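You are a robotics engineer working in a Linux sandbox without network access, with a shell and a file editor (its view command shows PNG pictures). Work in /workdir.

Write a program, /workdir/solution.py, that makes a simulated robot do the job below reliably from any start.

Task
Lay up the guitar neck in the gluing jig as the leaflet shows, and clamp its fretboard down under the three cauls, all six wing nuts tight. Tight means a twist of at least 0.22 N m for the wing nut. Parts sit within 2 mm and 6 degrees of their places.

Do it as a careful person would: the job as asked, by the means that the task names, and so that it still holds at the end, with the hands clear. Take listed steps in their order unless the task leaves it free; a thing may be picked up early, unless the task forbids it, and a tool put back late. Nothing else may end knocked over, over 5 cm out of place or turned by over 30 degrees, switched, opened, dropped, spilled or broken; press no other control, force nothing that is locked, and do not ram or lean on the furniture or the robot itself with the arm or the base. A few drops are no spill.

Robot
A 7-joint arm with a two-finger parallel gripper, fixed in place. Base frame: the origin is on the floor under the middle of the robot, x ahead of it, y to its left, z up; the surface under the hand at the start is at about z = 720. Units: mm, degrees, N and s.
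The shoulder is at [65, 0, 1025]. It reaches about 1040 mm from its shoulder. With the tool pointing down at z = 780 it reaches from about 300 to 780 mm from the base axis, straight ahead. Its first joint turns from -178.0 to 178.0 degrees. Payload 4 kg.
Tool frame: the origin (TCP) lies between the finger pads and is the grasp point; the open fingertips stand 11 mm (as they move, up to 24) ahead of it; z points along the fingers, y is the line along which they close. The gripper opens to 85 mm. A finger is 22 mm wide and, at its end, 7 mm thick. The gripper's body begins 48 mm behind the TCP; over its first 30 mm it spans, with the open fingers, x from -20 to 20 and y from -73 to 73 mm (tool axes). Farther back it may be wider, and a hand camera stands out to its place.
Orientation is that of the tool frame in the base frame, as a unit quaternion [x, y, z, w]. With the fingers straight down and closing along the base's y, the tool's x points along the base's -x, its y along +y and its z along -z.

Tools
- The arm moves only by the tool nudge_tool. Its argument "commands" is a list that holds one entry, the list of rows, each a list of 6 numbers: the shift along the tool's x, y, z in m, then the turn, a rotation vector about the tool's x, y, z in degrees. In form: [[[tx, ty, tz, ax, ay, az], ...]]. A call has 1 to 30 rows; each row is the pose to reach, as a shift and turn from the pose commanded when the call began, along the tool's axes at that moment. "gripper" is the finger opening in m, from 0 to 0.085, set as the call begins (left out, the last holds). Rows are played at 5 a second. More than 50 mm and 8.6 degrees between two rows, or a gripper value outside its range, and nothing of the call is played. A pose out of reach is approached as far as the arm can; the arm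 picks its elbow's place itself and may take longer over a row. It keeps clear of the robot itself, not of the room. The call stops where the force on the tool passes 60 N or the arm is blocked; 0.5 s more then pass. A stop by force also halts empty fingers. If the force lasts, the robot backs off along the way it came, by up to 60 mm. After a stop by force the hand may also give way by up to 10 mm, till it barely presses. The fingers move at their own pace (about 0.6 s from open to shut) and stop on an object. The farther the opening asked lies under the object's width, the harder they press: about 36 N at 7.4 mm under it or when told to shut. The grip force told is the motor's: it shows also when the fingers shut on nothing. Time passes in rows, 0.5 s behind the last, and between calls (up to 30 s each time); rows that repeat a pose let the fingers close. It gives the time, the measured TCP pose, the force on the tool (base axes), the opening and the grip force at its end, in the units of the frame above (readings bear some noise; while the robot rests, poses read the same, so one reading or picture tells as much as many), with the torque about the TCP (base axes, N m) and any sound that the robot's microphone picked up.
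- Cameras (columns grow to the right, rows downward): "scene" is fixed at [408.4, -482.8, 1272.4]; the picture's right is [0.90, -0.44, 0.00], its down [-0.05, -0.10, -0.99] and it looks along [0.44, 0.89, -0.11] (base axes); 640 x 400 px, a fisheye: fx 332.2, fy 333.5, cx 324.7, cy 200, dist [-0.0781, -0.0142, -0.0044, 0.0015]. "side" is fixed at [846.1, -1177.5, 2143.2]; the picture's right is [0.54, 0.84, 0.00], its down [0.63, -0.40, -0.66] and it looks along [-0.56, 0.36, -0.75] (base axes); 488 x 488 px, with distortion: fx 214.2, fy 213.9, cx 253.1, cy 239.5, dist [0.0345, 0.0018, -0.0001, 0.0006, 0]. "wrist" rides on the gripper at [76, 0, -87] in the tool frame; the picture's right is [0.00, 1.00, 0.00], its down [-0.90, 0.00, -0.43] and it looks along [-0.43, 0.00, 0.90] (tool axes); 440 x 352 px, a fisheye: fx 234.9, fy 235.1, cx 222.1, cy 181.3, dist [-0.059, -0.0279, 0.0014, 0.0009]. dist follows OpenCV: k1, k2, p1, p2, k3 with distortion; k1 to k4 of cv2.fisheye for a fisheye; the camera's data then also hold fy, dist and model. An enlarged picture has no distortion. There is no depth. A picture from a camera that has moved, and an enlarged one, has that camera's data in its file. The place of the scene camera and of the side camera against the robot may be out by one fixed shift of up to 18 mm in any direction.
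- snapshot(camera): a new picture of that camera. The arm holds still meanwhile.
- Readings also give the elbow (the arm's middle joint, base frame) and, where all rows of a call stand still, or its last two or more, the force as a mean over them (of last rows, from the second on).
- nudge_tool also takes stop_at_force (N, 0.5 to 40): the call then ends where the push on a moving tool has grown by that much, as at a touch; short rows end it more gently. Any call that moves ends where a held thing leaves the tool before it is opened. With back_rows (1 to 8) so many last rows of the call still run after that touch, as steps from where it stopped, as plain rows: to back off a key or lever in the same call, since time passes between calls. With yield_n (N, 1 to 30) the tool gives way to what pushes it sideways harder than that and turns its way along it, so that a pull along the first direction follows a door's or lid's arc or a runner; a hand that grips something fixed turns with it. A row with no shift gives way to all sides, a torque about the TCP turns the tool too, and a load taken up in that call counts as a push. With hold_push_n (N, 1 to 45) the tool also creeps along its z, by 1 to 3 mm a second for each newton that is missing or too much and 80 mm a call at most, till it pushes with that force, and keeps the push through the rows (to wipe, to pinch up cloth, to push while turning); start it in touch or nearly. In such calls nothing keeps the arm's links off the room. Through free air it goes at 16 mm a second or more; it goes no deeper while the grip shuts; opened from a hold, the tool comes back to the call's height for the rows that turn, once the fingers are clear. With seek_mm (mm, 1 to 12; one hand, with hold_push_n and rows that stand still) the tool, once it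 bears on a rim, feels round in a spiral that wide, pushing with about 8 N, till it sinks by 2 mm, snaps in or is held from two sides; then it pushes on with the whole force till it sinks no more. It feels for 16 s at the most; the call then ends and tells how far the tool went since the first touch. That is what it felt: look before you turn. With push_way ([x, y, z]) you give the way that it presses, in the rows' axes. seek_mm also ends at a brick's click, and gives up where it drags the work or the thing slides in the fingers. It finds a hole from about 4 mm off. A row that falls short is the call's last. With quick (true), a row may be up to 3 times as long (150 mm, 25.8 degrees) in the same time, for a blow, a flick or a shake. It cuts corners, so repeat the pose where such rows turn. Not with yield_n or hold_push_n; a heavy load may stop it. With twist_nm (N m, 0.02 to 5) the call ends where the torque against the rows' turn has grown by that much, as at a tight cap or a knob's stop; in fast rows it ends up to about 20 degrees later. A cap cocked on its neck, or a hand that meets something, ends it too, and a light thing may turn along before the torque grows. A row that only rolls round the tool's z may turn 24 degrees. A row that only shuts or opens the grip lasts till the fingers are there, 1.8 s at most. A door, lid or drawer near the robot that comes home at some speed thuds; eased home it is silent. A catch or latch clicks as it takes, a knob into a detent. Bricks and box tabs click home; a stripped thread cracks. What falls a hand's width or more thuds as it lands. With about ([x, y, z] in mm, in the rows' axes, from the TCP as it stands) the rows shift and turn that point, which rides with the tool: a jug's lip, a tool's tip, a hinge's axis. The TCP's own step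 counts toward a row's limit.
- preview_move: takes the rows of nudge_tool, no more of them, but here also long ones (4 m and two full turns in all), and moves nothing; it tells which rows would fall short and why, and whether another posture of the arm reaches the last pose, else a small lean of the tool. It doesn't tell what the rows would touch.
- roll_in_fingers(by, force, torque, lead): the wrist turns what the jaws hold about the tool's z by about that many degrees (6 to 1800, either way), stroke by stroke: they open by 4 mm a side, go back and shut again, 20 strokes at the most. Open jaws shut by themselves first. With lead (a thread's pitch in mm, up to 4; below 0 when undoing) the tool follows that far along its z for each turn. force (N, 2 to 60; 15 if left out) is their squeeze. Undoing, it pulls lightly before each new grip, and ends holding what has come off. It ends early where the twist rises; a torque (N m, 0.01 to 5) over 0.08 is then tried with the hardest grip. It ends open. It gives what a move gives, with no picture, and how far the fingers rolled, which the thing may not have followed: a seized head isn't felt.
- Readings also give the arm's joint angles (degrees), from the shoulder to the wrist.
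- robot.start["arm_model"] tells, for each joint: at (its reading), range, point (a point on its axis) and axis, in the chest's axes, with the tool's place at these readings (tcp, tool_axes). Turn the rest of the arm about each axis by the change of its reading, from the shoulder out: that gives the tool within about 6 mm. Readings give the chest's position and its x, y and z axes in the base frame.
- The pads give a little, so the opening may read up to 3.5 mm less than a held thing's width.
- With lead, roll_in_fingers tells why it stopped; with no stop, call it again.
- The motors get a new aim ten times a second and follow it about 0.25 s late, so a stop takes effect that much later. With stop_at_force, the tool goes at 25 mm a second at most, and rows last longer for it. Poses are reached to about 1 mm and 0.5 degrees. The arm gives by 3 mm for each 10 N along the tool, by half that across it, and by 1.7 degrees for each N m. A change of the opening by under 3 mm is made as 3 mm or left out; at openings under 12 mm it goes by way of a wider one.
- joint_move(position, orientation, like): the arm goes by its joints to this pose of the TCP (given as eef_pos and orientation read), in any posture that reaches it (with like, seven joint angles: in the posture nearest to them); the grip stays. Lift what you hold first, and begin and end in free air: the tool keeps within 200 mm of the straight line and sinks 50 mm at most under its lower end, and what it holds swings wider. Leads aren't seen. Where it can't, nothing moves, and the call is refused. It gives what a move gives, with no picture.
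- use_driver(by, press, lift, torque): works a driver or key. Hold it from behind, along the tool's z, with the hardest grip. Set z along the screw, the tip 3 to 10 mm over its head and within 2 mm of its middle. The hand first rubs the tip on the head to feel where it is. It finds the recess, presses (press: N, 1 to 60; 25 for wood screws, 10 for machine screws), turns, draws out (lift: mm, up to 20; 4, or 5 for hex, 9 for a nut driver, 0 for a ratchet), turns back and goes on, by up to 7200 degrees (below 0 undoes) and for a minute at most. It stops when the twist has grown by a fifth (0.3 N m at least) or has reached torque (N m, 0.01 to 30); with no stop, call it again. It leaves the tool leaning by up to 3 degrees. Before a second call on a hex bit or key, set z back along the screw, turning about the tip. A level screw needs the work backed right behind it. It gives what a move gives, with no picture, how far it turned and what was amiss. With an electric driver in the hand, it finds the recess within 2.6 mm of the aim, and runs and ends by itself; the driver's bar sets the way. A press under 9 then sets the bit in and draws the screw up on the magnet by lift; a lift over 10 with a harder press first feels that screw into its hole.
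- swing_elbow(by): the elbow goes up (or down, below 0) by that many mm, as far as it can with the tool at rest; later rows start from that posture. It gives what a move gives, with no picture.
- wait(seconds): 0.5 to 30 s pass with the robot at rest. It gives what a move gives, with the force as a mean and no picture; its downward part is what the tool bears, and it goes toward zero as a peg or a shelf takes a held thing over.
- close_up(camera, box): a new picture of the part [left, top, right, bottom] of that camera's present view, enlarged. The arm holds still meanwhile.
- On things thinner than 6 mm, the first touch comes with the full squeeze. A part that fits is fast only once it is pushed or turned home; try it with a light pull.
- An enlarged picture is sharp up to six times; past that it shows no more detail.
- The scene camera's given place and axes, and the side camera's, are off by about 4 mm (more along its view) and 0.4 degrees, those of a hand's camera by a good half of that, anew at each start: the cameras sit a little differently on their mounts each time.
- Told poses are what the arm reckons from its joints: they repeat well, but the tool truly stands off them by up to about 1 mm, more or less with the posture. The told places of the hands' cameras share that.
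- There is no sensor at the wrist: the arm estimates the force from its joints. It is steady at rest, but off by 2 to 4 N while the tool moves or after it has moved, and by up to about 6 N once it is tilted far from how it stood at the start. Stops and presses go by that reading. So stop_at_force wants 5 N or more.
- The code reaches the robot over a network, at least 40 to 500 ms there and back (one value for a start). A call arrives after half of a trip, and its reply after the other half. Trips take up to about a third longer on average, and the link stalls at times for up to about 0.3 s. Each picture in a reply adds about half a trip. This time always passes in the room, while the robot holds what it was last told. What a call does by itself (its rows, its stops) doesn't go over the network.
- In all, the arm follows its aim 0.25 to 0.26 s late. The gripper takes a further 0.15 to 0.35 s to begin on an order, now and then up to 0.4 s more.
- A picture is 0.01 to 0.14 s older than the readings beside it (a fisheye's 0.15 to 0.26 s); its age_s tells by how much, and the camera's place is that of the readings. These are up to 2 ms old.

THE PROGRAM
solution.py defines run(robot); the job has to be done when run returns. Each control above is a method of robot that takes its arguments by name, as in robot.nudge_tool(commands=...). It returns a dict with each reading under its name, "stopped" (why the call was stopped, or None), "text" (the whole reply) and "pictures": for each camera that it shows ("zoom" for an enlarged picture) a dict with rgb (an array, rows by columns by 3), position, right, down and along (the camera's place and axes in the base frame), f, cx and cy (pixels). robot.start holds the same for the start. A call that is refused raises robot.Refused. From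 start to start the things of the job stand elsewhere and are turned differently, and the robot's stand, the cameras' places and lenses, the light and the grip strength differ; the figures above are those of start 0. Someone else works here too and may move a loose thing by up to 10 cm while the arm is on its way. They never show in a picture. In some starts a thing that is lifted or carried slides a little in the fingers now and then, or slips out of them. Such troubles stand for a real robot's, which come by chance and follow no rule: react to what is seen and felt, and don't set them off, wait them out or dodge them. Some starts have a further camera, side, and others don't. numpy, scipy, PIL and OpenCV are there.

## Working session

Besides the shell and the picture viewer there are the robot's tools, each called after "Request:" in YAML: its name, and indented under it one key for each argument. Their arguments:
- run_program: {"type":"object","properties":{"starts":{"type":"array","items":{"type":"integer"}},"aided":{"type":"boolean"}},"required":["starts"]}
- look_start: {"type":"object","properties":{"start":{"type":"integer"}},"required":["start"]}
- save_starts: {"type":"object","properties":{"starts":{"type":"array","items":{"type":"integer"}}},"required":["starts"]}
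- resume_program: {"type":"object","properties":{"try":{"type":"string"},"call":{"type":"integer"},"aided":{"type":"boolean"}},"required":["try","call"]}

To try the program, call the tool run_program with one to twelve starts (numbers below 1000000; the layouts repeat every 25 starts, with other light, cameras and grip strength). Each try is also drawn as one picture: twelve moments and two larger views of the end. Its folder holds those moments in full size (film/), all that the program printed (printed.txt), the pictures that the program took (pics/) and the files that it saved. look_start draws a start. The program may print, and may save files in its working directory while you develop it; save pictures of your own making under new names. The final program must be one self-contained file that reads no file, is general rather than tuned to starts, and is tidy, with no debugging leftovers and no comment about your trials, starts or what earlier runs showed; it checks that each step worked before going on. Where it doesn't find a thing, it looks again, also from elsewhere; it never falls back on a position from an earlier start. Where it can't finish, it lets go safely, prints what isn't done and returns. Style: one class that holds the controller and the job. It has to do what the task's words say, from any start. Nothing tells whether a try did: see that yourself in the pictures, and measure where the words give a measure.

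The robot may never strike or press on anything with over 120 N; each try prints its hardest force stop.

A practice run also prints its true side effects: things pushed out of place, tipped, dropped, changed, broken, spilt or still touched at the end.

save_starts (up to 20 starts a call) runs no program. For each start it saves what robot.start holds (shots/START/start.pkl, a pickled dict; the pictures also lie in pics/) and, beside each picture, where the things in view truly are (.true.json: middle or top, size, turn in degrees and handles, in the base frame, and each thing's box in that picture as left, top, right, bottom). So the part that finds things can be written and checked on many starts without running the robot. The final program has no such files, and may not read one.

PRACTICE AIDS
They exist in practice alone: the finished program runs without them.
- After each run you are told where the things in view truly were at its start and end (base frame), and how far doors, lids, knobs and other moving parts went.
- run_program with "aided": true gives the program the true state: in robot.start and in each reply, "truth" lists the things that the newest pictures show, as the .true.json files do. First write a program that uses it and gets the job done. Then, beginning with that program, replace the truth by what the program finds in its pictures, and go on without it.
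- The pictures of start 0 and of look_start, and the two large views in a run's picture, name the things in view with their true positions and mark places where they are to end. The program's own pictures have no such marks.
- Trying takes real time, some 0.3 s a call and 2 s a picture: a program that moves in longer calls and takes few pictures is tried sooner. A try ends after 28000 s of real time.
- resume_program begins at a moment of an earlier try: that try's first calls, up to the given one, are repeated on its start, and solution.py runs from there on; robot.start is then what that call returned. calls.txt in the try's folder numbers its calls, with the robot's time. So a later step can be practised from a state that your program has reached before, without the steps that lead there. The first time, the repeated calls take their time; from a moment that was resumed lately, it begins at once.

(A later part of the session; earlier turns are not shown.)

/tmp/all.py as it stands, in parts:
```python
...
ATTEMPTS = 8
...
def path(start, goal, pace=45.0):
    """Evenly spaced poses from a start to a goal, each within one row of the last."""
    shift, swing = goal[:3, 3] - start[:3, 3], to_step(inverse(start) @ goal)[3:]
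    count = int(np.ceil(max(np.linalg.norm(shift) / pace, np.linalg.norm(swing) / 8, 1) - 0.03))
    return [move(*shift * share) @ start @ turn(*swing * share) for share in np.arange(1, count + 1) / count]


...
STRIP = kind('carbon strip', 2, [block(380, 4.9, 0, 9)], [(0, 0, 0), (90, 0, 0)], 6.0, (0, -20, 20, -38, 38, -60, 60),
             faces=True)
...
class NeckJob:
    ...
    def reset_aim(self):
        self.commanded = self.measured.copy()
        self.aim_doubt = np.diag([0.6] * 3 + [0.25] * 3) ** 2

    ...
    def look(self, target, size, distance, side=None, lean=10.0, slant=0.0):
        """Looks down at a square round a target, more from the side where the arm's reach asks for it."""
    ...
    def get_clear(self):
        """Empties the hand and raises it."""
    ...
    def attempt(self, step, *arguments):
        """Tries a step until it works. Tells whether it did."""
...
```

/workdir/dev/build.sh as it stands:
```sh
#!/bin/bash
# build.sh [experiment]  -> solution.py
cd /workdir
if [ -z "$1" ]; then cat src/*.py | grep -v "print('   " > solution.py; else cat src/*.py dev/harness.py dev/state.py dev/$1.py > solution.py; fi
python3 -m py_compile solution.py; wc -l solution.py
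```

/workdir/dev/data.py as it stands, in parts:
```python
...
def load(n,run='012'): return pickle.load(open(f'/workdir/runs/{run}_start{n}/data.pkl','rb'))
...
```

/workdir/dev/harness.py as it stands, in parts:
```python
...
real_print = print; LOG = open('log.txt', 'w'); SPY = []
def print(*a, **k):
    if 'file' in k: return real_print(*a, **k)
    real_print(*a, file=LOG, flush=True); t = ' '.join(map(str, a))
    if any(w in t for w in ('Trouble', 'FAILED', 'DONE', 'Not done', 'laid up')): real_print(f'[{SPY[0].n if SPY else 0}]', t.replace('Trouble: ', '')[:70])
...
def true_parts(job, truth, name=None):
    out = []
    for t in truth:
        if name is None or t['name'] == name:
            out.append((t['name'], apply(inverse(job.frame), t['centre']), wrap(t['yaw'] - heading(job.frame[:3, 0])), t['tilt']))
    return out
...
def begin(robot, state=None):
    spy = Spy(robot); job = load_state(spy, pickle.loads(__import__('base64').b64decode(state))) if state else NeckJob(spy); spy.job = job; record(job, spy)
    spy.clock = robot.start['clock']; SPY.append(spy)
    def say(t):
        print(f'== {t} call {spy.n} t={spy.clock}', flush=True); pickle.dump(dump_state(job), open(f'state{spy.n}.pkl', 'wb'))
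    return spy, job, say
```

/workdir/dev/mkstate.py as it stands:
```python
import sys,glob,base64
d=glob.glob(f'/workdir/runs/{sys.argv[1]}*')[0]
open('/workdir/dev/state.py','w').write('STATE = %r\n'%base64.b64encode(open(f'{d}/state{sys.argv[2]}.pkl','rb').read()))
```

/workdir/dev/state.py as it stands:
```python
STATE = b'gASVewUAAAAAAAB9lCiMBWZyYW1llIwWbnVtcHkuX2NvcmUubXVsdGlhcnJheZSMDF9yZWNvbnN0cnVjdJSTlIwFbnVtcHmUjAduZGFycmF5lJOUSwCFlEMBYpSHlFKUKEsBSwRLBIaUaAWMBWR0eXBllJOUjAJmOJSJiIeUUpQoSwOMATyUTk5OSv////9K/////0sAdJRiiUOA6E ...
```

```bash
cd /workdir; cat src/h_job.py src/i_nuts.py src/j_work.py
```

```text
    # ------------------------------------------------------------------ the steps of the job

    def press_part(self, poses):
        """Plays poses of the part in the hand, which may touch. Gives the pose at which it ends."""
        rows = [pose @ inverse(self.held.grip) for pose in poses + poses[-1:]]
        if self.run_rows(rows, touching=True, stop_at_force=25):
            raise Trouble(f'the {self.held.part.kind.name} met something')
        return self.tool @ self.held.grip

    def finish(self, goal):
        """Lets go of a part in its place, and gives the part."""
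        part = self.held.part
        part.placed, self.astray = True, False
        self.let_go(goal)
        return part

    def left_at(self, sort, goal):
        """The part that an earlier try has laid at a goal, or that has slipped from the fingers into it."""
        if not self.surveyed:
            self.survey()
        for part in self.parts if self.astray else self.placed:
            along, across, _ = abs(apply(inverse(goal), centre(part)) - sort.middle)
            askew = abs(wrap(heading((inverse(goal) @ part.pose)[:3, 0]), 180))
            if part.kind is sort and along < sort.size[0] / 30 + 4 and across < 5 and askew < 12:
                part.pose, part.placed, self.astray = goal, True, False
                return part
        return None

    def reject(self, part):
        part.placed = False
        raise Trouble(f'the {part.kind.name} does not sit in its place')

    def check_top(self, part, places, top):
        """Feels whether a part's top is as low as it should be."""
        for x, y in places:
            height = self.feel(x, y, top)
            print('   feel', round(height, 1))
            if abs(height - top) > 1.3:
                self.reject(part)

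    def lay_bar(self, sort, x, y):
        """Lays a bar in its channel. Where one end has stayed on the neck's top, the fingertips stroke it home."""
        seat = move(x, y, NECK_TOP - sort.size[2])
        bar = self.left_at(sort, seat) or self.dip_into_channel(sort, seat)
        for _ in range(3):
            head, middle, heel = (self.feel(x + along, y, NECK_TOP) - NECK_TOP for along in (-175, 0, 175))
            print('   feel', round(head, 1), round(middle, 1), round(heel, 1))
            if max(head, middle, heel) < 1.3:
                return
            if min(head, heel) > 2.5:
                break
            way = np.sign(head - heel)
            self.feel(x - 175 * way, y, NECK_TOP + max(head, heel), drag=12 * way)
        self.reject(bar)

    def dip_into_channel(self, sort, seat):
        """Dips a bar's heel end into its channel, slides it to the channel's end and lays it down."""
        goal = self.fetch(sort, [seat] if sort is ROD else [seat, seat @ turn(z=180)], sort.bite + 1)
        heel = seat @ move(x=sort.size[0] / 2)
        lever = heel[0, 3] - apply(goal @ inverse(self.held.grip), (0, 0, 20))[0]
        shares = np.linspace(0, 1, 27)

        def dipped(along, across, up, pitch=3.0, yaw=0.0):
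            return move(along, across, up) @ heel @ turn(y=pitch, z=yaw) @ inverse(heel) @ goal

        def find_end(up):
            """Where the heel end is held back as it slides along; None if it jams early or meets nothing."""
            for along in (4, 8):
                reached = self.press_part([dipped(step, 0, up) for step in np.arange(along - 8, along + 1, 2)])
                end = (reached @ inverse(dipped(0, 0, up)) @ heel)[0, 3] - heel[0, 3]
                print('   along', along, round(end, 2))
                if end < -2.5:
                    break
                if along - end > 1.5:
                    return end
            self.press_part([dipped(step, 0, up) for step in (4, -1, -6)])
            return None

        self.carry(dipped(-6, 0, 13))
        for sway, up in ((1.5, 4), (3.0, 0), (3.0, -4)):
            self.press_part([dipped(-6, sway * np.sin(3 * np.pi * share), up + 4 - 4 * share) for share in shares])
            if (end := find_end(up)) is not None:
                break
        else:
            raise Trouble(f'the {sort.name} did not find its channel')
        bite = sort.size[2] - apply(inverse(self.held.grip), FINGERTIPS)[:, 2].min()
        last = np.degrees((bite + 0.3 - (up - 1)) / lever)
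        self.press_part([dipped(end - 1.2, 0, up - min(3 * share, 1), 3 + (last - 3) * share,
                                0.2 * np.sin(4 * np.pi * share)) for share in shares])
        print('   short', round(self.tool[2, 3] - self.aim[2, 3], 2), 'bite', round(bite, 1), 'pitch', round(last, 1))
        if self.tool[2, 3] - self.aim[2, 3] > 2.2:
            raise Trouble(f'the {sort.name} did not go down into its channel')
        return self.finish(goal)

    def work_in(self, goal, entry, end, offsets):
        """Lowers the part in the hand through an entry to an end, both heights over its goal.

        Where it rests on the entry, it tries the next of some offsets: x, y and a turn about z.
        """
        for x, y, yaw in offsets:
            pose = move(x, y) @ goal @ turn(z=yaw)
            height = self.press_part([move(z=entry + up) @ pose for up in (1.5, 1.5, -1, -3.5)])[2, 3] - goal[2, 3]
            if height > entry - 2: print('   poke', x, y, yaw, round(height, 2))
            if height < entry - 2:
                self.lower(move(z=end - 3) @ pose @ inverse(self.held.grip), 3.0, 12)
                height = (self.tool @ self.held.grip)[2, 3] - goal[2, 3]
                if abs(height - end) > 0.8: print('   down', round(height, 2))
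                if height < end + max(1.2, (entry - end) / 4):
                    return
            self.line(move(z=entry + 1.5) @ pose @ inverse(self.held.grip), 5.0, rest=0, touching=True)
        raise Trouble(f'the {self.held.part.kind.name} does not go into its place')

    def put_in(self, sort, goals, entry, end, offsets):
        """Fetches a part and works it into its place, at any of some goals, unless it is there already."""
        part = self.left_at(sort, goals[0])
        if not part:
            goal = self.fetch(sort, goals, 2.5 * end)
            self.carry(move(z=entry + 9) @ goal)
            self.work_in(goal, entry, end, offsets)
            part = self.finish(goal)
        return part

    def lay_board(self):
        board = self.put_in(BOARD, [move(7.95, 0, NECK_TOP)], 4, 0, search(1.1, 2.4, 0.3))
        self.check_top(board, [(-195, 0), (210, 0)], BOARD_TOP)

    def stand_bone(self):
        goals = [move(-224.8, 0, 36.5) @ turn(z=yaw) for yaw in (90, -90)]
        bone = self.put_in(BONE, goals, 9.5, 2, [(x, 0, 0) for x in (0, -0.7, 0.7, -1.4, 1.4, -2.1, 2.1)])
        self.check_top(bone, [(-227, 0)], 48.7)
        self.square_up(bone)

    def check_bone(self):
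        """The bone nut stands loose, and a part that falls may knock it aside: looks, and sets it right if so."""
        for bone in [part for part in self.placed if part.kind is BONE]:
            views, seen = [self.look(centre(bone), 110, 210)], SimpleNamespace(kind=BONE, pose=bone.pose)
            self.find_ends(seen, views)
            share = self.fit_part(seen, views, [1, 1, 0.01, 0.01, 0.01, 1], [2, 1, 0.6])
            print('   bone', round(share, 2), (centre(seen) - centre(bone)).round(2))
            if share > 0.7 and (apart(seen.pose, bone.pose) < (1.7, 4)).all():
                return
        self.stand_bone()

    def square_up(self, bone):
        """Brings the bone nut's ends flush with the fretboard's sides, by shutting the fingers on both."""
        place = (centre(bone)[0] - 2, 0, HEAD_TOP + 1.3 - tip_length(0) + tip_length(44))
        poses = [fingertip_pose(place, side, lean) for lean in (0, 10, -10, 20, -20) for side in (0, 180)]
        pose = min(poses, key=lambda pose: max(self.working_strain(pose), 0.8))
        self.travel(move(z=20) @ pose, gripper=0.068)
        if self.lower(pose, guard=10.0) < 1.5:
            self.set_fingers(41)
        flush = abs(self.gap - 44) < 1.5 and abs(self.tool[2, 3] - pose[2, 3]) < 2
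        print('   squared', self.gap, self.reply['grip_force'], (self.tool - pose)[:3, 3].round(1))
        self.set_fingers(self.gap + 10)
        self.rise(25)
        if not flush:
            self.reject(bone)

    def lay_caul(self, x):
        goals = [move(x, 0, BOARD_TOP) @ turn(z=yaw) for yaw in (90, -90)]
        caul = self.put_in(CAUL, goals, STUD_TOP - BOARD_TOP, 0, search(1.8, 4, 2.0))
        self.check_top(caul, [(x, 0)], CAUL_TOP)

    # ------------------------------------------------------------------ the wing nuts

    def nut_on(self, stud):
        return next((part for part in self.placed if part.kind is NUT and np.allclose(part.pose[:2, 3], stud)), None)

    def over_stud(self, stud, height, opening):
        """The hand on a stud's axis, leaning as far as its reach asks, with the fingertips' middle at a height."""
        for lean in range(0, 33, 2):
            pose = tool_pose((*stud, height + 5), self.outward(stud), lean) @ move(z=5 - tip_length(opening))
            if self.working_strain(pose) < 0.93:
                break
        return pose

    def wing_roll(self, nut):
        """The hand's roll at which a nut's wings lie between the fingers, with the most room to turn on."""
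        roll = self.outward(nut.pose[:2, 3]) - heading(nut.pose[:3, 1])
        return (roll + ROLL_LIMIT) % 180 - ROLL_LIMIT

    def straddle(self, nut):
        """Sets the fingers astride a nut's wings. Gives the hand's pose without its roll, and that roll."""
        stud = nut.pose[:2, 3]
        base = self.over_stud(stud, nut.pose[2, 3] + 2, FORK)
        droop = np.hypot(11, FORK / 2 + 7.5) * np.linalg.norm(base[:2, 2])
        base = self.over_stud(stud, max(nut.pose[2, 3] + 2, CAUL_TOP + 2.5 + droop), FORK)
        over = move(z=nut.pose[2, 3] + 24 + droop - apply(base, (0, 0, tip_length(FORK)))[2]) @ base
        for _ in range(3):
            roll = self.wing_roll(nut)
            if np.linalg.norm((self.aim - base)[:3, 3]) < 5 and abs(self.gap - FORK) < 10:
                last = to_step(inverse(base) @ self.aim)[5] - 8
                swing = [over @ turn(z=angle) for angle in np.linspace(last, roll, int(abs(last - roll) / 22) + 2)]
                poses = path(self.aim, base @ turn(z=last)) + path(base @ turn(z=last), swing[0], 14) + swing
            else:
                self.travel(over @ turn(z=roll), gripper=FORK / 1000)
                poses = [over @ turn(z=roll)]
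            self.run_rows(poses + path(poses[-1], base @ turn(z=roll), 8) + [base @ turn(z=roll)], gripper=FORK / 1000)
            if np.linalg.norm((self.tool - base)[:3, 3]) < 3:
                return base, roll
            print('   not astride', to_step(inverse(base) @ self.tool).round(1))
            self.rise(25)
            nut.pose = nut.pose @ turn(z=60)
        raise Trouble('the fingers did not get astride a wing nut')

    def stroke(self, nut, angle, twist, pace):
        """Turns a nut on by an angle at most. Gives how far it went, and whether the twist ended the stroke."""
        base, first = self.straddle(nut)
        last = min(first + fork_play(FORK) + angle, ROLL_LIMIT)
        rolls = np.r_[np.linspace(first, last, min(int((last - first) / pace) + 2, 29))[1:], last]
        stopped = self.play([base @ turn(z=roll) for roll in rolls], touching=True, twist_nm=twist)
        reached = to_step(inverse(base) @ self.tool)
        turned = reached[5] - first - fork_play(self.gap)
        nut.pose = move(z=-turned * PITCH / 360) @ nut.pose @ turn(z=-turned)
        if stopped or np.linalg.norm(reached[:3]) > 3: print('   stroke', round(turned), stopped, self.reply['ft_torque'][2], self.gap, self.reply['grip_force'], reached[:3].round(1), round(nut.pose[2, 3], 1))
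        if np.linalg.norm(reached[:3]) > 8:
            raise Trouble('the fingers slid off a wing nut')
        return turned, stopped and 'torque' in self.reply['stopped']

    def leave_nut(self):
        self.line(self.aim @ turn(z=-8), touching=True)
        self.rise(25)

    def run_down(self, nut, angle):
        """Turns a nut by an angle, or until it seats."""
        while angle > 5:
            turned, seated = self.stroke(nut, angle, RUNNING_TWIST, 22.0)
            angle = 0 if seated else angle - max(turned, 10)
        self.leave_nut()

    def feel_nut(self, nut):
        """The height of a nut's foot, from a touch on the tops of its wings."""
        stud, roll = nut.pose[:2, 3], wrap(self.wing_roll(nut) + 90, 180)
        pose = self.over_stud(stud, nut.pose[2, 3] + 20, 23) @ turn(z=roll)
        self.travel(move(z=16) @ pose, gripper=0.023)
        self.lower(move(z=-4) @ pose, 4.0)
        tips = self.tool @ move(z=tip_length(23))
        peaks = apply(nut.pose, [(0, -15.4, 0), (0, 15.4, 0)])[:, :2]
        touched = tips[2, 3] - ((peaks - tips[:2, 3]) @ tips[:2, 2] / tips[2, 2]).max()
        missed = self.tool[2, 3] - self.aim[2, 3] < 1.2
        self.rise(20)
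        print('   nut height', round(touched - 20, 1), 'reckoned', round(nut.pose[2, 3], 1), 'lean', round(np.degrees(np.arccos(-pose[2, 2]))), 'MISSED' * int(missed))
        return None if missed else touched - 20

    def fit_nut(self, stud):
        """Sets a wing nut on a stud and runs it down to just over the caul."""
        nut = self.nut_on(stud)
        if not nut:
            goal = self.fetch(NUT, [move(*stud, THREAD_TOP) @ turn(z=yaw) for yaw in range(0, 360, 15)])
            self.carry(move(z=16) @ goal)
            self.work_in(goal, STUD_TOP - THREAD_TOP, 0, search(1.4, 4))
            nut = self.finish(goal)
        angle = max(nut.pose[2, 3] - CAUL_TOP - 2, 0) / PITCH * 360
        self.run_down(nut, angle + (90 - self.wing_roll(nut) - angle) % 180)
        height = self.feel_nut(nut)
        if height is None:
            nut.placed = False
            raise Trouble('the wing nut is not on its stud')
        nut.pose[2, 3] = height
        if height > CAUL_TOP + 4:
            raise Trouble('the wing nut has not run down its thread')
        self.run_down(nut, (height - CAUL_TOP - 0.3) / PITCH * 360)

    def tighten(self, x):
        """Tightens a caul's two nuts by turns, until neither gives any more."""
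        nuts = [self.nut_on((x, y)) for y in (-STUD_Y, STUD_Y)]
        firm = 0
        for nut in nuts * 12:
            turned, stopped = self.stroke(nut, 100, TIGHT_TWIST, 6.0)
            self.leave_nut()
            firm = firm + 1 if stopped and turned < 15 else 0
            if firm == 2 and max(abs(nut.pose[2, 3] - CAUL_TOP) for nut in nuts) < 1.8:
                return
        raise Trouble('a wing nut does not get tight on its caul')

    # ------------------------------------------------------------------ the whole job

    def measure_up(self):
        self.mount_error = np.eye(4)
        self.find_jig()
        self.measure_jig()

    def steps(self):
        """The leaflet's steps, in their order."""
        steps = [('finding the jig', self.measure_up), ('the truss rod', self.lay_bar, ROD, 5.7, 0)]
        steps += [('a carbon strip', self.lay_bar, STRIP, 10, y) for y in (14, -14)]
        steps += [('the fretboard', self.lay_board), ('the bone nut', self.stand_bone)]
        steps += [('a caul', self.lay_caul, x) for x in CAUL_X]
        for x in CAUL_X:
            steps += [('a wing nut', self.fit_nut, (x, y)) for y in (STUD_Y, -STUD_Y)]
            steps += [('tightening a pair of wing nuts', self.tighten, x)]
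        steps += [('checking a pair of wing nuts', self.tighten, x) for x in CAUL_X]
        return steps + [('checking the bone nut', self.check_bone)]

    def put_back(self):
        """Sets the part in the hand down where it came from, or failing that, right under the hand."""
        try:
            self.rise(40)
            self.set_down(self.held.home @ self.held.grip)
        except Trouble:
            if self.held:
                self.lower(move(z=-self.aim[2, 3]) @ self.aim, guard=10.0)

    def get_clear(self):
        """Empties the hand and raises it."""
        if self.held and self.holds():
            self.put_back()
        self.held = None
        if self.tool[2, 3] < TRAVEL_Z - 10:
            self.set_fingers(min(self.gap + 10, 85))
            self.line(move(z=40) @ self.aim, 12.0)

    def attempt(self, step, *arguments):
        """Tries a step until it works. Tells whether it did."""
        self.refuted, self.failed = [], []
        for attempt in range(ATTEMPTS):
            try:
                if attempt:
                    self.get_clear()
                step(*arguments)
                return True
            except (Trouble, self.robot.Refused) as trouble:
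                print(f'Trouble: {trouble}.')
                self.surveyed = False
        return False

    def withdraw(self):
        self.get_clear()
        self.travel(self.lookout(self.outward((0, 0))), gripper=0.085)

    def work(self):
        steps = self.steps()
        while steps and self.attempt(*steps[0][1:]):
            steps.pop(0)
        self.attempt(self.withdraw)
        if steps:
            print('Not done: ' + ', '.join(name for name, *_ in steps) + '.')
        else:
            print('The neck is laid up, and all six wing nuts are tight.')


def run(robot):
    NeckJob(robot).work()
```

```bash
cd /workdir; ls runs | tail -30; ls runs/062_start165* | head -60; python3 - <<'E'
import pickle
o=pickle.load(open('/workdir/shots/0/start.pkl','rb')) if __import__('os').path.exists('/workdir/shots/0/start.pkl') else None
import glob
f=sorted(glob.glob('/workdir/shots/*/start.pkl'))[0]
o=pickle.load(open(f,'rb'))
print(o.get('text'))
E
```

```text
054_start48
055_start16
056_start16
057_start16
058_start19
059_start19
060_start150
060_start151
060_start152
060_start153
060_start154
060_start155
060_start156
060_start157
060_start158
060_start159
060_start160
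060_start24
062_start150
062_start161
062_start162
062_start163
062_start164
062_start165
062_start166
062_start167
062_start168
062_start169
062_start170
062_start171
calls.txt
film
film.png
log.txt
moves.txt
pics
printed.txt
rec.pkl
solution.py
state100.pkl
state129.pkl
state155.pkl
state179.pkl
state197.pkl
state215.pkl
state233.pkl
state26.pkl
state296.pkl
state360.pkl
state432.pkl
state496.pkl
state579.pkl
state611.pkl
state678.pkl
state698.pkl
state706.pkl
state71.pkl
clock: 0.0
eef_pos: [38.9, 458.1, 1001.9]
orientation: [0.0, 1.0, 0.0, 0.0]
wrist_force: [0.0, 0.0, 0.0]
ft_torque: [0.0, 0.0, 0.0]
finger_gap: 85.2
grip_force: 0.1
joint angles: [91.3, 22.6, -1.8, 86.4, 0.7, 71.0, 86.8]
elbow: [61.9, 162.0, 1412.9]
chest position: [0.2, 0.0, 1024.7]
chest axes: [[1.0, -0.0002, 0.0], [0.0002, 1.0, 0.0], [0.0, 0.0, 1.0]]
```

```bash
cd /workdir; sed -n 676,712p runs/062_start165/moves.txt | cut -c1-420; echo; grep -h "robot's body" runs/06*/moves.txt | cut -c1-50 | wc -l; grep -l "robot's body" runs/0*/moves.txt; grep -rh "joints allow" runs/*/printed.txt runs/*/*.txt 2>/dev/null | cut -c1-400 | sort | uniq | head -5
```

```text
676 1650.1 nudge_tool {'commands': 4, 'twist_nm': 0.35} p [170.2, 47.4, 91.9] F [-1.1, -0.6, -1.1] T [-0.11, -0.06, -0.23] gap 19.6 0.0 [34, 60, -12, 54, 10, 68, 24] None []
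677 1651.1 nudge_tool {'commands': 2} p [169.6, 47.7, 91.8] F [-0.4, -1.3, -1.0] T [-0.04, -0.12, -0.17] gap 19.6 0.1 [33, 60, -13, 54, 12, 68, 31] None []
678 1652.4 nudge_tool {'commands': 4} p [170.0, 47.3, 116.7] F [-0.4, -0.2, -2.2] T [-0.08, 0.0, -0.26] gap 19.6 0.2 [33, 58, -14, 52, 12, 71, 31] None []
679 1657.1 nudge_tool {'commands': 19, 'gripper': 0.085} p [-475.5, -208.0, 99.5] F [-0.4, 0.8, -0.9] T [-0.31, -0.14, -0.22] gap 85.3 0.1 [94, 58, -17, 57, 17, 56, -9] None []
680 close_up {'camera': 'wrist', 'box': [184, 80, 258, 154]}
681 1660.4 nudge_tool {'commands': 13, 'gripper': 0.085} p [-425.6, -124.8, 69.3] F [0.4, -0.4, -0.7] T [-0.17, 0.06, -0.02] gap 85.3 0.0 [69, 71, -42, 48, 16, 61, 71] None []
682 1662.7 swing_elbow {'by': 200} p [-426.0, -125.1, 69.6] F [0.6, -0.7, -1.2] T [-0.07, 0.12, -0.13] gap 85.3 0.1 [80, 66, -7, 49, -20, 62, 88] None ['out of reach, approached as far as the arm can: row 1']
683 close_up {'camera': 'wrist', 'box': [185, 41, 259, 115]}
684 1682.1 nudge_tool {'commands': 16, 'gripper': np.float64(0.05180201550197074)} p [-526.9, -179.8, 57.3] F [-0.5, 0.7, -1.1] T [-0.08, -0.29, -0.28] gap 51.9 0.0 [108, 86, -59, 25, 100, 90, 76] None []
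685 1683.2 swing_elbow {'by': 200} p [-527.1, -180.2, 57.3] F [-0.7, 1.0, -2.0] T [0.02, -0.42, -0.32] gap 51.9 0.1 [108, 85, -53, 25, 94, 88, 76] None ['out of reach, approached as far as the arm can: row 1']
686 close_up {'camera': 'wrist', 'box': [181, 115, 265, 198]}
687 1686.0 nudge_tool {'commands': 8, 'stop_at_force': 18.0} p [-527.3, -179.8, 33.3] F [-0.4, 1.5, -0.3] T [-0.06, -0.15, -0.32] gap 51.9 0.0 [108, 91, -74, 22, 114, 92, 77] None ["out of reach, approached as far as the arm can: row 5 (row 5: the arm would meet the robot's body; short by 5.0 mm and 0.0 degrees)"]
688 1687.2 nudge_tool {'commands': 1, 'gripper': 0.0619} p [-527.3, -179.9, 33.3] F [-0.7, 1.6, -0.4] T [-0.06, -0.19, -0.33] gap 62.0 0.1 [108, 91, -74, 22, 114, 92, 77] None ['mean force: [-0.6, 1.56, -0.34]']
689 1688.8 nudge_tool {'commands': 5} p [-527.2, -180.5, 73.1] F [-1.0, 1.5, -2.1] T [-0.07, -0.45, -0.48] gap 62.0 0.0 [108, 88, -73, 23, 113, 94, 78] None []
690 1689.8 nudge_tool {'commands': 5} p [-527.0, -179.4, 110.3] F [-0.1, 1.0, -1.4] T [-0.05, -0.3, -0.32] gap 62.0 0.2 [108, 85, -77, 22, 116, 97, 81] None ["out of reach, approached as far as the arm can: row 2 (row 2: the arm would meet the robot's body; short by 37.0 mm and 0.0 degrees)"]
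691 1691.0 nudge_tool {'commands': 1, 'gripper': 0.072} p [-527.1, -179.4, 110.6] F [-0.2, 0.9, -1.5] T [-0.01, -0.33, -0.33] gap 72.0 0.1 [108, 85, -77, 22, 116, 97, 81] None ['mean force: [-0.15, 1.03, -1.42]']
692 1692.0 nudge_tool {'commands': 5} p [-527.2, -179.7, 122.5] F [-1.2, 0.8, -4.2] T [0.14, -0.57, -0.45] gap 72.0 0.2 [108, 84, -77, 21, 115, 97, 82] None ["out of reach, approached as far as the arm can: row 2 (row 2: the arm would meet the robot's body; short by 8.0 mm and 0.0 degrees)"]
693 1693.0 nudge_tool {'commands': 4} p [-527.2, -179.1, 134.4] F [0.2, 0.8, -4.0] T [0.1, -0.48, -0.29] gap 72.0 0.0 [109, 84, -76, 20, 115, 98, 83] None ["out of reach, approached as far as the arm can: row 1 (row 1: the arm would meet the robot's body; short by 22.0 mm and 0.0 degrees)"]
694 1693.8 nudge_tool {'commands': 3} p [-526.8, -180.1, 140.7] F [-0.2, 1.8, -2.1] T [-0.24, -0.34, -0.42] gap 72.0 0.0 [109, 83, -76, 20, 114, 98, 83] None ["out of reach, approached as far as the arm can: row 1 (row 1: the arm would meet the robot's body; short by 35.0 mm and 0.0 degrees)"]
695 1694.7 nudge_tool {'commands': 3} p [-526.8, -180.1, 143.1] F [-0.2, 1.8, -2.4] T [-0.22, -0.41, -0.4] gap 72.0 0.1 [109, 83, -76, 20, 114, 98, 83] None ["out of reach, approached as far as the arm can: row 1 (row 1: the arm would meet the robot's body; short by 38.0 mm and 0.0 degrees)"]
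696 1695.6 nudge_tool {'commands': 3} p [-526.7, -180.1, 142.7] F [-0.5, 1.9, -2.6] T [-0.22, -0.44, -0.42] gap 72.0 0.0 [109, 83, -76, 20, 114, 98, 83] None ["out of reach, approached as far as the arm can: row 1 (row 1: the arm would meet the robot's body; short by 38.0 mm and 0.0 degrees)"]
697 1696.5 nudge_tool {'commands': 3} p [-526.8, -180.1, 142.8] F [-0.3, 1.9, -2.6] T [-0.22, -0.43, -0.41] gap 72.0 0.0 [109, 83, -76, 20, 114, 98, 83] None ["out of reach, approached as far as the arm can: row 1 (row 1: the arm would meet the robot's body; short by 39.0 mm and 0.0 degrees)"]
698 1697.3 nudge_tool {'commands': 3} p [-526.7, -180.1, 142.8] F [-0.3, 1.9, -2.6] T [-0.23, -0.44, -0.42] gap 72.0 0.0 [109, 83, -76, 20, 114, 98, 83] None ["out of reach, approached as far as the arm can: row 1 (row 1: the arm would meet the robot's body; short by 39.0 mm and 0.0 degrees)"]
699 1698.2 nudge_tool {'commands': 3} p [-526.7, -180.1, 142.8] F [-0.3, 1.9, -2.6] T [-0.22, -0.43, -0.42] gap 72.0 0.1 [109, 83, -76, 20, 114, 98, 83] None ["out of reach, approached as far as the arm can: row 1 (row 1: the arm would meet the robot's body; short by 39.0 mm and 0.0 degrees)"]
700 1699.0 nudge_tool {'commands': 3} p [-526.8, -180.1, 142.8] F [-0.5, 1.9, -2.7] T [-0.21, -0.46, -0.42] gap 72.0 0.1 [109, 83, -76, 20, 114, 98, 83] None ["out of reach, approached as far as the arm can: row 1 (row 1: the arm would meet the robot's body; short by 39.0 mm and 0.0 degrees)"]
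701 1699.8 nudge_tool {'commands': 3} p [-526.7, -180.1, 142.8] F [-0.4, 1.7, -2.6] T [-0.21, -0.44, -0.41] gap 72.0 0.0 [109, 83, -76, 20, 114, 98, 83] None ["out of reach, approached as far as the arm can: row 1 (row 1: the arm would meet the robot's body; short by 39.0 mm and 0.0 degrees)"]
702 1700.7 nudge_tool {'commands': 3} p [-526.7, -180.1, 142.8] F [-0.4, 1.8, -2.8] T [-0.21, -0.45, -0.42] gap 72.0 0.0 [109, 83, -76, 20, 114, 98, 83] None ["out of reach, approached as far as the arm can: row 1 (row 1: the arm would meet the robot's body; short by 39.0 mm and 0.0 degrees)"]
703 1701.5 nudge_tool {'commands': 3} p [-526.8, -180.1, 142.8] F [-0.3, 1.7, -2.8] T [-0.2, -0.43, -0.4] gap 72.0 0.1 [109, 83, -76, 20, 114, 98, 83] None ["out of reach, approached as far as the arm can: row 1 (row 1: the arm would meet the robot's body; short by 39.0 mm and 0.0 degrees)"]
704 1702.4 nudge_tool {'commands': 3} p [-526.7, -180.1, 142.8] F [-0.4, 1.9, -2.7] T [-0.22, -0.44, -0.43] gap 72.0 0.0 [109, 83, -76, 20, 114, 98, 83] None ["out of reach, approached as far as the arm can: row 1 (row 1: the arm would meet the robot's body; short by 39.0 mm and 0.0 degrees)"]
705 1703.2 nudge_tool {'commands': 3} p [-526.7, -180.1, 142.8] F [-0.3, 1.9, -2.6] T [-0.22, -0.43, -0.43] gap 72.0 0.0 [109, 83, -76, 20, 114, 98, 83] None ["out of reach, approached as far as the arm can: row 1 (row 1: the arm would meet the robot's body; short by 39.0 mm and 0.0 degrees)"]
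706 1704.1 nudge_tool {'commands': 3} p [-526.8, -180.1, 142.8] F [-0.3, 1.8, -2.7] T [-0.2, -0.44, -0.41] gap 72.0 0.1 [109, 83, -76, 20, 114, 98, 83] None ["out of reach, approached as far as the arm can: row 1 (row 1: the arm would meet the robot's body; short by 39.0 mm and 0.0 degrees)"]
707 1704.9 nudge_tool {'commands': 3} p [-526.7, -180.1, 142.8] F [-0.3, 1.9, -2.7] T [-0.21, -0.43, -0.42] gap 72.0 0.0 [109, 83, -76, 20, 114, 98, 83] None ["out of reach, approached as far as the arm can: row 1 (row 1: the arm would meet the robot's body; short by 39.0 mm and 0.0 degrees)"]

18
runs/027_start28/moves.txt
runs/027_start31/moves.txt
runs/027_start35/moves.txt
runs/049_start21/moves.txt
runs/062_start165/moves.txt
dict_keys(['stopped', 'text', 'clock', 'eef_pos', 'orientation', 'wrist_force', 'ft_torque', 'finger_gap', 'grip_force', 'joint angles', 'elbow', "joints allow a turn about the tool's z of", 'chest position', 'chest axes', 'truth', 'pictures']) dict_keys([])
joints allow a turn about the tool's z of: [320.0, -20.0]
joints allow a turn about the tool's z of: [360.0, -10.0]
joints allow a turn about the tool's z of: [360.0, -20.0]
joints allow a turn about the tool's z of: [360.0, -50.0]
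```

```bash
cd /workdir; cat runs/062_start161/log.txt | cut -c1-200 | head -70; ls runs/062_start161/*.pkl; cat dev/exp_k.py
```

```text
== measure_up call 26 t=62.8
  [50] settle truss rod at [ -66.  -164.3   12.3] tilt 1 share 0.94 score 0.86
Trouble: the truss rod slipped out of the fingers.
   feel 9.2 3.8 0.1
   feel -0.2 0.2 0.4
== lay_bar call 96 t=231.7
  [104] settle carbon strip at [-342.2 -279.1    3.5] tilt 0 share 0.87 score 0.79
   along 4 0.66
   short 0.4 bite 6.0 pitch 1.1
   feel 0.0 0.3 0.2
== lay_bar call 125 t=301.5
  [133] settle carbon strip at [-74.8 -96.   13. ] tilt 0 share 0.87 score 0.61
Trouble: the carbon strip slipped out of the fingers.
  [165] settle carbon strip at [-61.1 -65.4   5.4] tilt 0 share 0.86 score 0.65
Trouble: the hand has no room to take the carbon strip.
  [189] settle carbon strip at [-60.9 -65.3   4. ] tilt 0 share 0.85 score 0.68
Trouble: the hand has no room to take the carbon strip.
  [215] settle carbon strip at [-61.  -65.4   4.6] tilt 0 share 0.81 score 0.68
Trouble: the hand has no room to take the carbon strip.
  [241] settle carbon strip at [-61.  -65.4   4.9] tilt 0 share 0.87 score 0.65
Trouble: the hand has no room to take the carbon strip.
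  [265] settle carbon strip at [-61.1 -65.2   4.6] tilt 0 share 0.87 score 0.65
Trouble: the hand has no room to take the carbon strip.
  [289] settle carbon strip at [-60.9 -65.3   4.8] tilt 0 share 0.84 score 0.67
Trouble: the hand has no room to take the carbon strip.
  [315] settle carbon strip at [-61.2 -65.4   5. ] tilt 0 share 0.87 score 0.66
Trouble: the hand has no room to take the carbon strip.
== lay_bar call 315 t=740.2
== withdraw call 316 t=746.3
Not done: a carbon strip, the fretboard, the bone nut, a caul, a caul, a caul, a wing nut, a wing nut, tightening a pair of wing nuts, a wing nut, a wing nut, tightening a pair of wing nuts, a wing nu
FINAL [('truss ro', [-3.2, 0.0, 35.7], 0), ('carbon s', [10.8, 14.0, 35.7], 0), ('carbon s', [-60.2, -64.9, 5.6], 0), ('slotted ', [-74.3, -219.9, 11.6], 0), ('bone nut', [355.7, -183.2, 7.0], 0), ('c
runs/062_start161/rec.pkl
runs/062_start161/state125.pkl
runs/062_start161/state26.pkl
runs/062_start161/state315.pkl
runs/062_start161/state316.pkl
runs/062_start161/state96.pkl
def run(robot):
    spy, job, say = begin(robot, STATE); job.reset_aim(); job.astray = True; job.surveyed = False
    global ATTEMPTS; ATTEMPTS = 3
    try:
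        job.get_clear()
        print('DONE', job.attempt(job.lay_bar, ROD, 5.7, 0)); say('bar')
        job.look((0, 0, 40), 300, 330); print('DONE', true_parts(job, spy.truth, 'truss rod'))
    except Exception: traceback.print_exc(file=__import__('sys').stdout)
```

```bash
cd /workdir; sed -n 136,146p runs/062_start161/moves.txt | cut -c1-300; python3 dev/mkstate.py 062_start161 315; cat > dev/exp_k.py <<'E'
def run(robot):
    spy, job, say = begin(robot, STATE); job.reset_aim(); job.astray = True; job.surveyed = False
    global ATTEMPTS; ATTEMPTS = 3
    try:
        job.get_clear()
        real_print(job.reply['text'][:900])
        print('DONE', job.attempt(job.lay_bar, STRIP, 10, -14)); say('bar')
        job.look((0, 0, 40), 300, 330); print('DONE', [(p[1].round(1).tolist(), round(p[2]), p[3]) for p in true_parts(job, spy.truth, 'carbon strip')])
    except Exception: traceback.print_exc(file=__import__('sys').stdout)
E
dev/build.sh exp_k
```

```text
136 323.6 nudge_tool {'commands': 6, 'stop_at_force': 12} p [-54.6, -96.5, 35.0] F [0.3, 0.9, 0.6] T [-0.03, -0.39, -0.01] gap 18.7 0.0 [24, 48, 19, 97, -22, 40, -84] None ['mean force: [0.29, 0.79, 0.32]']
137 325.0 nudge_tool {'commands': 1, 'gripper': 0.0} p [-54.6, -96.5, 35.1] F [0.3, 0.7, 0.6] T [0.0, -0.4, -0.01] gap 4.3 35.9 [24, 48, 19, 97, -22, 40, -84] None ['mean force: [0.32, 0.85, 0.63]']
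138 326.6 nudge_tool {'commands': 4} p [-55.1, -96.2, 60.9] F [0.5, 1.9, -2.0] T [-0.27, -0.21, -0.05] gap 4.3 35.2 [25, 45, 20, 96, -21, 43, -85] None []
139 328.4 nudge_tool {'commands': 10} p [-10.7, -51.4, 123.3] F [0.2, 1.7, 0.1] T [-0.19, -0.27, 0.02] gap 0.0 32.3 [19, 43, 21, 85, -19, 56, -82] stopped in row 5: the held thing left the tool; the commanded pose is now the measured one ['stopped in row 5: the held thing left the tool; the commande
140 329.8 nudge_tool {'commands': 1, 'gripper': 0.01} p [-10.7, -51.3, 123.4] F [0.1, 1.8, 0.2] T [-0.21, -0.29, 0.03] gap 10.1 0.0 [19, 43, 21, 85, -19, 56, -82] None ['mean force: [0.14, 1.86, 0.29]']
141 331.6 nudge_tool {'commands': 5} p [-10.8, -51.9, 163.0] F [1.9, 2.2, -1.5] T [-0.26, -0.12, -0.19] gap 10.1 0.1 [19, 40, 22, 83, -18, 61, -83] None []
142 336.3 nudge_tool {'commands': 15, 'gripper': 0.085} p [289.5, -69.2, 241.7] F [0.0, 1.2, 0.5] T [-0.06, -0.38, 0.02] gap 84.7 0.1 [-27, 32, 0, 80, -5, 60, 30] None ['mean force: [-0.14, 1.41, -0.19]']
143 close_up {'camera': 'wrist', 'box': [112, 9, 329, 226]}
144 339.6 nudge_tool {'commands': 10, 'gripper': 0.085} p [8.7, -69.2, 241.8] F [1.3, 1.9, 0.9] T [-0.21, -0.24, -0.11] gap 84.7 0.1 [6, 25, 0, 91, 1, 54, -6] None ['mean force: [0.61, 1.87, 0.4]']
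145 close_up {'camera': 'wrist', 'box': [113, 9, 330, 226]}
146 342.7 nudge_tool {'commands': 9, 'gripper': 0.085} p [-251.0, -68.8, 242.0] F [0.1, 1.6, 0.3] T [-0.13, -0.45, -0.01] gap 84.7 0.0 [34, 37, 0, 71, 6, 64, -36] None ['mean force: [-0.1, 1.26, -0.63]']
1942 solution.py
```

Request:
resume_program:
  try: "062_start161"
  call: 165
  aided: true

```text
start 161: the program ran to its end; ended at 1122 s after 322 calls; force stops 0; side effects: none; picture: runs/063_start161/film.png
truly, at the start (base frame, mm): truss rod middle [477.0, 130.0, 733.0], turned -90.0 degrees; carbon strip middle [362.0, 398.0, 725.0], turned -89.0 degrees; carbon strip middle [545.0, 130.0, 733.0], turned -90.0 degrees; slotted fretboard middle [421.0, 130.0, 731.0], turned -90.0 degrees; bone nut middle [458.0, -300.0, 726.0], turned -176.0 degrees; cork-faced caul middle [471.0, -169.0, 729.0], turned -116.0 degrees; cork-faced caul middle [404.0, -290.0, 729.0], turned -169.0 degrees; cork-faced caul middle [558.0, -299.0, 729.0], turned 81.0 degrees; wing nut middle [562.0, 619.0, 727.0], turned -67.0 degrees; wing nut middle [487.0, 461.0, 729.0], turned 110.0 degrees; wing nut middle [541.0, 362.0, 727.0], turned -86.0 degrees; wing nut middle [702.0, 533.0, 727.0], turned -52.0 degrees; wing nut middle [408.0, 561.0, 727.0], turned -50.0 degrees; wing nut middle [425.0, 398.0, 727.0], turned 151.0 degrees
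truly, at the end (base frame, mm): truss rod middle [641.0, 59.0, 755.0], turned -90.0 degrees; carbon strip middle [655.0, 45.0, 755.0], turned -90.0 degrees; carbon strip middle [564.0, 116.0, 722.0], turned -91.0 degrees; slotted fretboard middle [421.0, 130.0, 731.0], turned -90.0 degrees; bone nut middle [458.0, -300.0, 726.0], turned -176.0 degrees; cork-faced caul middle [471.0, -169.0, 729.0], turned -116.0 degrees; cork-faced caul middle [404.0, -290.0, 729.0], turned -169.0 degrees; cork-faced caul middle [558.0, -299.0, 729.0], turned 81.0 degrees; wing nut middle [562.0, 619.0, 727.0], turned -67.0 degrees; wing nut middle [487.0, 461.0, 729.0], turned 110.0 degrees; wing nut middle [541.0, 362.0, 727.0], turned -86.0 degrees; wing nut middle [702.0, 533.0, 727.0], turned -52.0 degrees; wing nut middle [408.0, 561.0, 727.0], turned -50.0 degrees; wing nut middle [425.0, 398.0, 727.0], turned 151.0 degrees; leaflet middle [853.0, 152.0, 853.0], turned -89.0 degrees
2.53 times; it has an f, cx and cy of its own
[262] the fingers did not get down beside the carbon strip.
[291] the fingers did not get down beside the carbon strip.
[320] the fingers did not get down beside the carbon strip.
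[320] DONE False
[322] DONE [([10.8, 14.0, 35.7], 0, 0), ([-60.2, -76.9, 2.6], -1, 90)]
```

```bash
cd /workdir; cat runs/063_start161/log.txt | cut -c1-200; grep -v close_up runs/063_start161/moves.txt | grep -v "'gripper': 0.085" | cut -c1-260 | sed -n 1,90p
```

```text
  [24] settle carbon strip at [-61.  -65.4   5.4] tilt 0 share 0.86 score 0.65
  [36] settle carbon strip at [-81.8 -88.6   6.4] tilt 90 share 0.09 score 0.07
  [44] settle carbon strip at [-41.4 -87.7   0.2] tilt 90 share 0.08 score 0.06
  [68] settle carbon strip at [-61.1 -65.2   4.4] tilt 0 share 0.86 score 0.67
  [80] settle carbon strip at [-52.6 -88.4   7.7] tilt 90 share 0.08 score 0.07
  [88] settle carbon strip at [-99.1 -86.7   5.6] tilt 1 share 0.07 score 0.07
  [112] settle carbon strip at [-61.2 -65.1   4. ] tilt 0 share 0.85 score 0.67
  [124] settle carbon strip at [-48.6 -88.8   7.2] tilt 90 share 0.08 score 0.07
  [132] settle carbon strip at [-41.3 -86.8   6.1] tilt 0 share 0.09 score 0.07
  [156] settle carbon strip at [-61.  -64.9   3.9] tilt 0 share 0.86 score 0.67
  [168] settle carbon strip at [-95.8 -86.4   6.5] tilt 0 share 0.06 score 0.07
  [176] settle carbon strip at [-75.8 -86.4   6.7] tilt 0 share 0.06 score 0.06
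  [200] settle carbon strip at [-61.  -65.1   4.3] tilt 0 share 0.86 score 0.67
  [212] settle carbon strip at [-92.3 -79.   -0.1] tilt 0 share 0.11 score 0.08
  [220] settle carbon strip at [-60.9 -72.4  -0.6] tilt 0 share 0.53 score 0.36
  [244] settle carbon strip at [-61.1 -69.8   1.6] tilt 90 share 0.86 score 0.82
  [257] settle carbon strip at [-60.7 -76.9   0.9] tilt 90 share 0.97 score 0.82
Trouble: the fingers did not get down beside the carbon strip.
  [288] settle carbon strip at [-60.5 -76.6   1.6] tilt 90 share 0.94 score 0.81
Trouble: the fingers did not get down beside the carbon strip.
  [317] settle carbon strip at [-61.3 -76.5   1.8] tilt 90 share 0.95 score 0.81
Trouble: the fingers did not get down beside the carbon strip.
DONE False
== bar call 320 t=1116.7
DONE [([10.8, 14.0, 35.7], 0, 0), ([-60.2, -76.9, 2.6], -1, 90)]
25 451.9 nudge_tool {'commands': 16, 'gripper': 0.0} p [-61.2, -74.3, 56.2] F [-0.5, 2.0, -2.1] T [-0.18, -0.3, 0.09] gap 0.0 31.4 [25, 48, 21, 91, -22, 46, -86] None []
26 454.5 nudge_tool {'commands': 9, 'stop_at_force': 10.0} p [-61.2, -73.7, 31.2] F [-0.7, 0.2, 0.1] T [-0.03, -0.11, 0.04] gap 0.0 31.2 [25, 50, 20, 91, -23, 43, -85] None ['mean force: [-0.43, 0.41, 0.7]']
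27 456.3 nudge_tool {'commands': 5, 'stop_at_force': 15} p [-61.0, -88.2, 31.5] F [0.3, 1.8, -2.3] T [-0.06, -0.28, -0.06] gap 0.0 31.0 [25, 49, 20, 95, -23, 41, -84] None []
28 457.9 nudge_tool {'commands': 4} p [-61.1, -87.8, 56.3] F [0.1, 2.8, -1.9] T [-0.27, -0.27, 0.0] gap 0.0 31.2 [26, 46, 21, 94, -22, 44, -85] None []
69 548.0 nudge_tool {'commands': 19, 'gripper': 0.0} p [-61.0, -73.0, 55.6] F [-1.1, 2.1, 0.5] T [-0.3, -0.5, 0.05] gap 0.0 31.4 [2, 48, -18, 90, 19, 45, 62] None []
70 550.6 nudge_tool {'commands': 9, 'stop_at_force': 10.0} p [-61.5, -73.5, 31.5] F [-1.5, 1.1, 1.6] T [-0.17, -0.13, 0.01] gap 0.0 31.4 [3, 51, -17, 90, 20, 42, 61] None ['mean force: [-1.09, 1.16, 1.84]']
71 552.4 nudge_tool {'commands': 5, 'stop_at_force': 15} p [-61.3, -88.1, 32.0] F [1.9, 2.5, -0.4] T [-0.1, 0.0, -0.04] gap 0.0 31.1 [3, 50, -17, 93, 20, 40, 60] None []
72 554.0 nudge_tool {'commands': 4} p [-61.1, -87.8, 56.4] F [0.1, 3.4, -2.1] T [-0.4, -0.22, 0.07] gap 0.0 30.7 [2, 47, -18, 93, 19, 43, 61] None []
113 646.2 nudge_tool {'commands': 19, 'gripper': 0.0} p [-96.5, -73.0, 56.1] F [0.2, 0.3, -2.2] T [0.04, -0.26, 0.07] gap 0.0 31.2 [7, 49, -16, 88, 17, 45, 60] None []
114 648.8 nudge_tool {'commands': 9, 'stop_at_force': 10.0} p [-97.1, -73.0, 32.7] F [-1.0, 2.1, 1.4] T [-0.24, -0.1, 0.16] gap 0.0 31.1 [8, 51, -15, 88, 17, 43, 60] None ['mean force: [-1.09, 1.87, 1.6]']
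115 650.6 nudge_tool {'commands': 5, 'stop_at_force': 15} p [-96.8, -87.7, 32.2] F [-0.3, 2.1, -0.6] T [-0.13, -0.32, 0.09] gap 0.0 31.4 [8, 50, -15, 92, 18, 41, 59] None []
116 652.2 nudge_tool {'commands': 4} p [-96.8, -87.8, 56.6] F [2.7, 2.0, -2.1] T [-0.29, -0.07, 0.0] gap 0.0 31.4 [7, 47, -16, 91, 17, 44, 59] None []
157 742.6 nudge_tool {'commands': 17, 'gripper': 0.0} p [-96.4, -72.5, 56.6] F [-1.3, 0.8, 0.6] T [-0.09, -0.49, 0.23] gap 0.0 30.9 [35, 50, 31, 89, -32, 50, -82] None []
158 745.2 nudge_tool {'commands': 9, 'stop_at_force': 10.0} p [-95.9, -73.4, 31.9] F [-2.7, 1.2, 1.5] T [-0.21, -0.47, -0.01] gap 0.0 31.0 [34, 53, 30, 89, -33, 47, -81] None ['mean force: [-1.93, 1.12, 1.47]']
159 747.0 nudge_tool {'commands': 5, 'stop_at_force': 15} p [-96.7, -87.4, 32.0] F [-0.1, 1.2, -0.7] T [-0.25, -0.36, 0.09] gap 0.0 30.9 [35, 51, 30, 92, -33, 45, -80] None []
160 748.6 nudge_tool {'commands': 4} p [-96.1, -87.4, 56.8] F [0.1, 0.7, -2.6] T [-0.04, -0.19, -0.12] gap 0.0 31.1 [36, 49, 31, 92, -32, 48, -81] None []
201 837.2 nudge_tool {'commands': 11, 'gripper': 0.0} p [-62.8, -76.3, 57.1] F [1.0, 0.9, 0.1] T [-0.15, -0.06, 0.23] gap 0.0 30.0 [17, 46, 7, 91, -8, 44, -7] None []
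202 839.8 nudge_tool {'commands': 9, 'stop_at_force': 10.0} p [-63.1, -76.3, 33.5] F [0.9, 2.8, 5.4] T [-0.36, 0.08, 0.01] gap 0.0 29.3 [17, 49, 7, 91, -8, 40, -7] None ['mean force: [0.87, 2.78, 5.52]']
203 841.5 nudge_tool {'commands': 5, 'stop_at_force': 15} p [-63.2, -91.5, 31.7] F [2.2, -0.1, 0.2] T [0.1, 0.1, 0.14] gap 0.0 30.9 [18, 48, 7, 95, -8, 38, -7] None []
204 843.1 nudge_tool {'commands': 4} p [-63.3, -91.7, 56.3] F [-0.6, 1.1, -1.3] T [-0.12, -0.43, 0.12] gap 0.0 30.4 [18, 45, 7, 94, -8, 42, -7] None []
245 934.4 nudge_tool {'commands': 17, 'gripper': 0.0} p [-28.1, -73.3, 52.3] F [1.3, 2.6, -0.9] T [-0.34, -0.06, 0.11] gap 0.0 31.1 [26, 49, 28, 92, -29, 46, -75] None []
246 937.0 nudge_tool {'commands': 9, 'stop_at_force': 10.0} p [-28.0, -73.7, 28.9] F [-0.5, 0.7, 3.3] T [-0.29, -0.27, 0.19] gap 0.0 31.0 [25, 51, 27, 93, -31, 44, -74] None ['mean force: [-0.59, 0.81, 3.24]']
247 938.4 nudge_tool {'commands': 3, 'stop_at_force': 15} p [-27.5, -80.8, 28.9] F [1.5, 0.6, 3.5] T [0.07, -0.28, 0.02] gap 0.0 30.8 [26, 50, 27, 95, -31, 42, -74] None []
248 940.0 nudge_tool {'commands': 4} p [-28.1, -81.6, 52.4] F [0.0, 2.2, -1.1] T [-0.28, -0.13, 0.02] gap 0.0 30.9 [26, 48, 28, 94, -30, 45, -75] None []
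256 958.2 swing_elbow {'by': 200} p [-232.3, -125.4, 93.5] F [2.0, 1.3, 0.5] T [-0.08, -0.24, 0.19] gap 85.2 0.0 [61, 41, 20, 118, -80, -14, 34] None ['out of reach, approached as far as the arm can: row 1']
258 965.0 nudge_tool {'commands': 4} p [-231.4, -126.0, 220.1] F [1.7, 2.3, -2.0] T [-0.08, -0.56, -0.12] gap 85.2 0.2 [40, 24, -9, 111, -117, -34, 82] None []
259 972.8 joint_move {'position': [np.float64(490.1881182990201), np.float64(271.04009925467886), np.float64(1059.5056653271279)], 'orientation': [np.float64(0.9474808968882127), np.float64(0.2788006731732288), np.float64(0.1502131507906797), np.float64(-0.044
260 978.4 nudge_tool {'commands': 20, 'gripper': np.float64(0.014000002052252726)} p [-40.4, -77.3, 57.1] F [-0.9, 2.4, -0.5] T [-0.35, -0.49, 0.19] gap 14.4 0.2 [27, 48, 27, 92, -27, 47, -80] None []
262 981.1 nudge_tool {'commands': 6, 'stop_at_force': 12} p [-40.6, -77.1, 36.8] F [2.2, 2.3, 1.6] T [-0.27, -0.12, 0.08] gap 14.4 0.4 [26, 50, 26, 93, -28, 44, -79] stopped in row 4: the force on the tool changed by as much as was asked; the commanded pose no
263 982.5 nudge_tool {'commands': 1, 'gripper': 0.024399999999999998} p [-40.5, -78.1, 36.7] F [-0.5, 1.9, 0.1] T [-0.24, -0.01, 0.06] gap 24.5 0.0 [26, 50, 26, 93, -28, 44, -79] None ['mean force: [0.36, 2.1, 0.33]']
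264 984.3 nudge_tool {'commands': 5} p [-41.2, -77.3, 77.3] F [-0.2, 2.4, -2.5] T [-0.34, -0.38, -0.09] gap 24.5 0.0 [27, 46, 28, 92, -26, 49, -80] None []
289 1046.7 nudge_tool {'commands': 19, 'gripper': np.float64(0.014000004143222899)} p [-25.3, -77.1, 59.0] F [0.3, 2.3, -0.2] T [-0.47, -0.43, 0.03] gap 13.9 0.0 [9, 47, -9, 90, 20, 47, 60] None []
291 1049.4 nudge_tool {'commands': 6, 'stop_at_force': 12} p [-24.9, -76.3, 37.6] F [-1.0, 1.2, 1.1] T [-0.15, -0.48, -0.09] gap 13.9 0.1 [9, 49, -8, 91, 20, 44, 59] stopped in row 4: the force on the tool changed by as much as was asked; the commanded pose no
292 1050.8 nudge_tool {'commands': 1, 'gripper': 0.023899999999999998} p [-24.7, -78.0, 37.2] F [-2.5, 1.3, -0.6] T [-0.27, -0.41, -0.11] gap 24.0 0.1 [8, 49, -8, 91, 20, 44, 60] None ['mean force: [-1.9, 1.46, 0.47]']
293 1052.5 nudge_tool {'commands': 5} p [-24.7, -76.7, 77.7] F [-0.6, 1.7, -0.7] T [-0.23, -0.37, 0.14] gap 24.0 0.1 [8, 45, -10, 90, 19, 49, 61] None []
318 1114.0 nudge_tool {'commands': 17, 'gripper': np.float64(0.014000009944020569)} p [-25.6, -77.6, 59.2] F [-0.6, 2.7, 0.6] T [-0.38, -0.46, 0.2] gap 13.9 0.1 [35, 51, 37, 92, -27, 49, -82] None []
320 1116.7 nudge_tool {'commands': 6, 'stop_at_force': 12} p [-26.0, -76.9, 37.3] F [0.3, 1.6, -0.3] T [-0.24, -0.28, 0.21] gap 13.9 0.0 [34, 53, 35, 92, -28, 46, -81] stopped in row 5: the force on the tool changed by as much as was asked; the commanded pose 
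```

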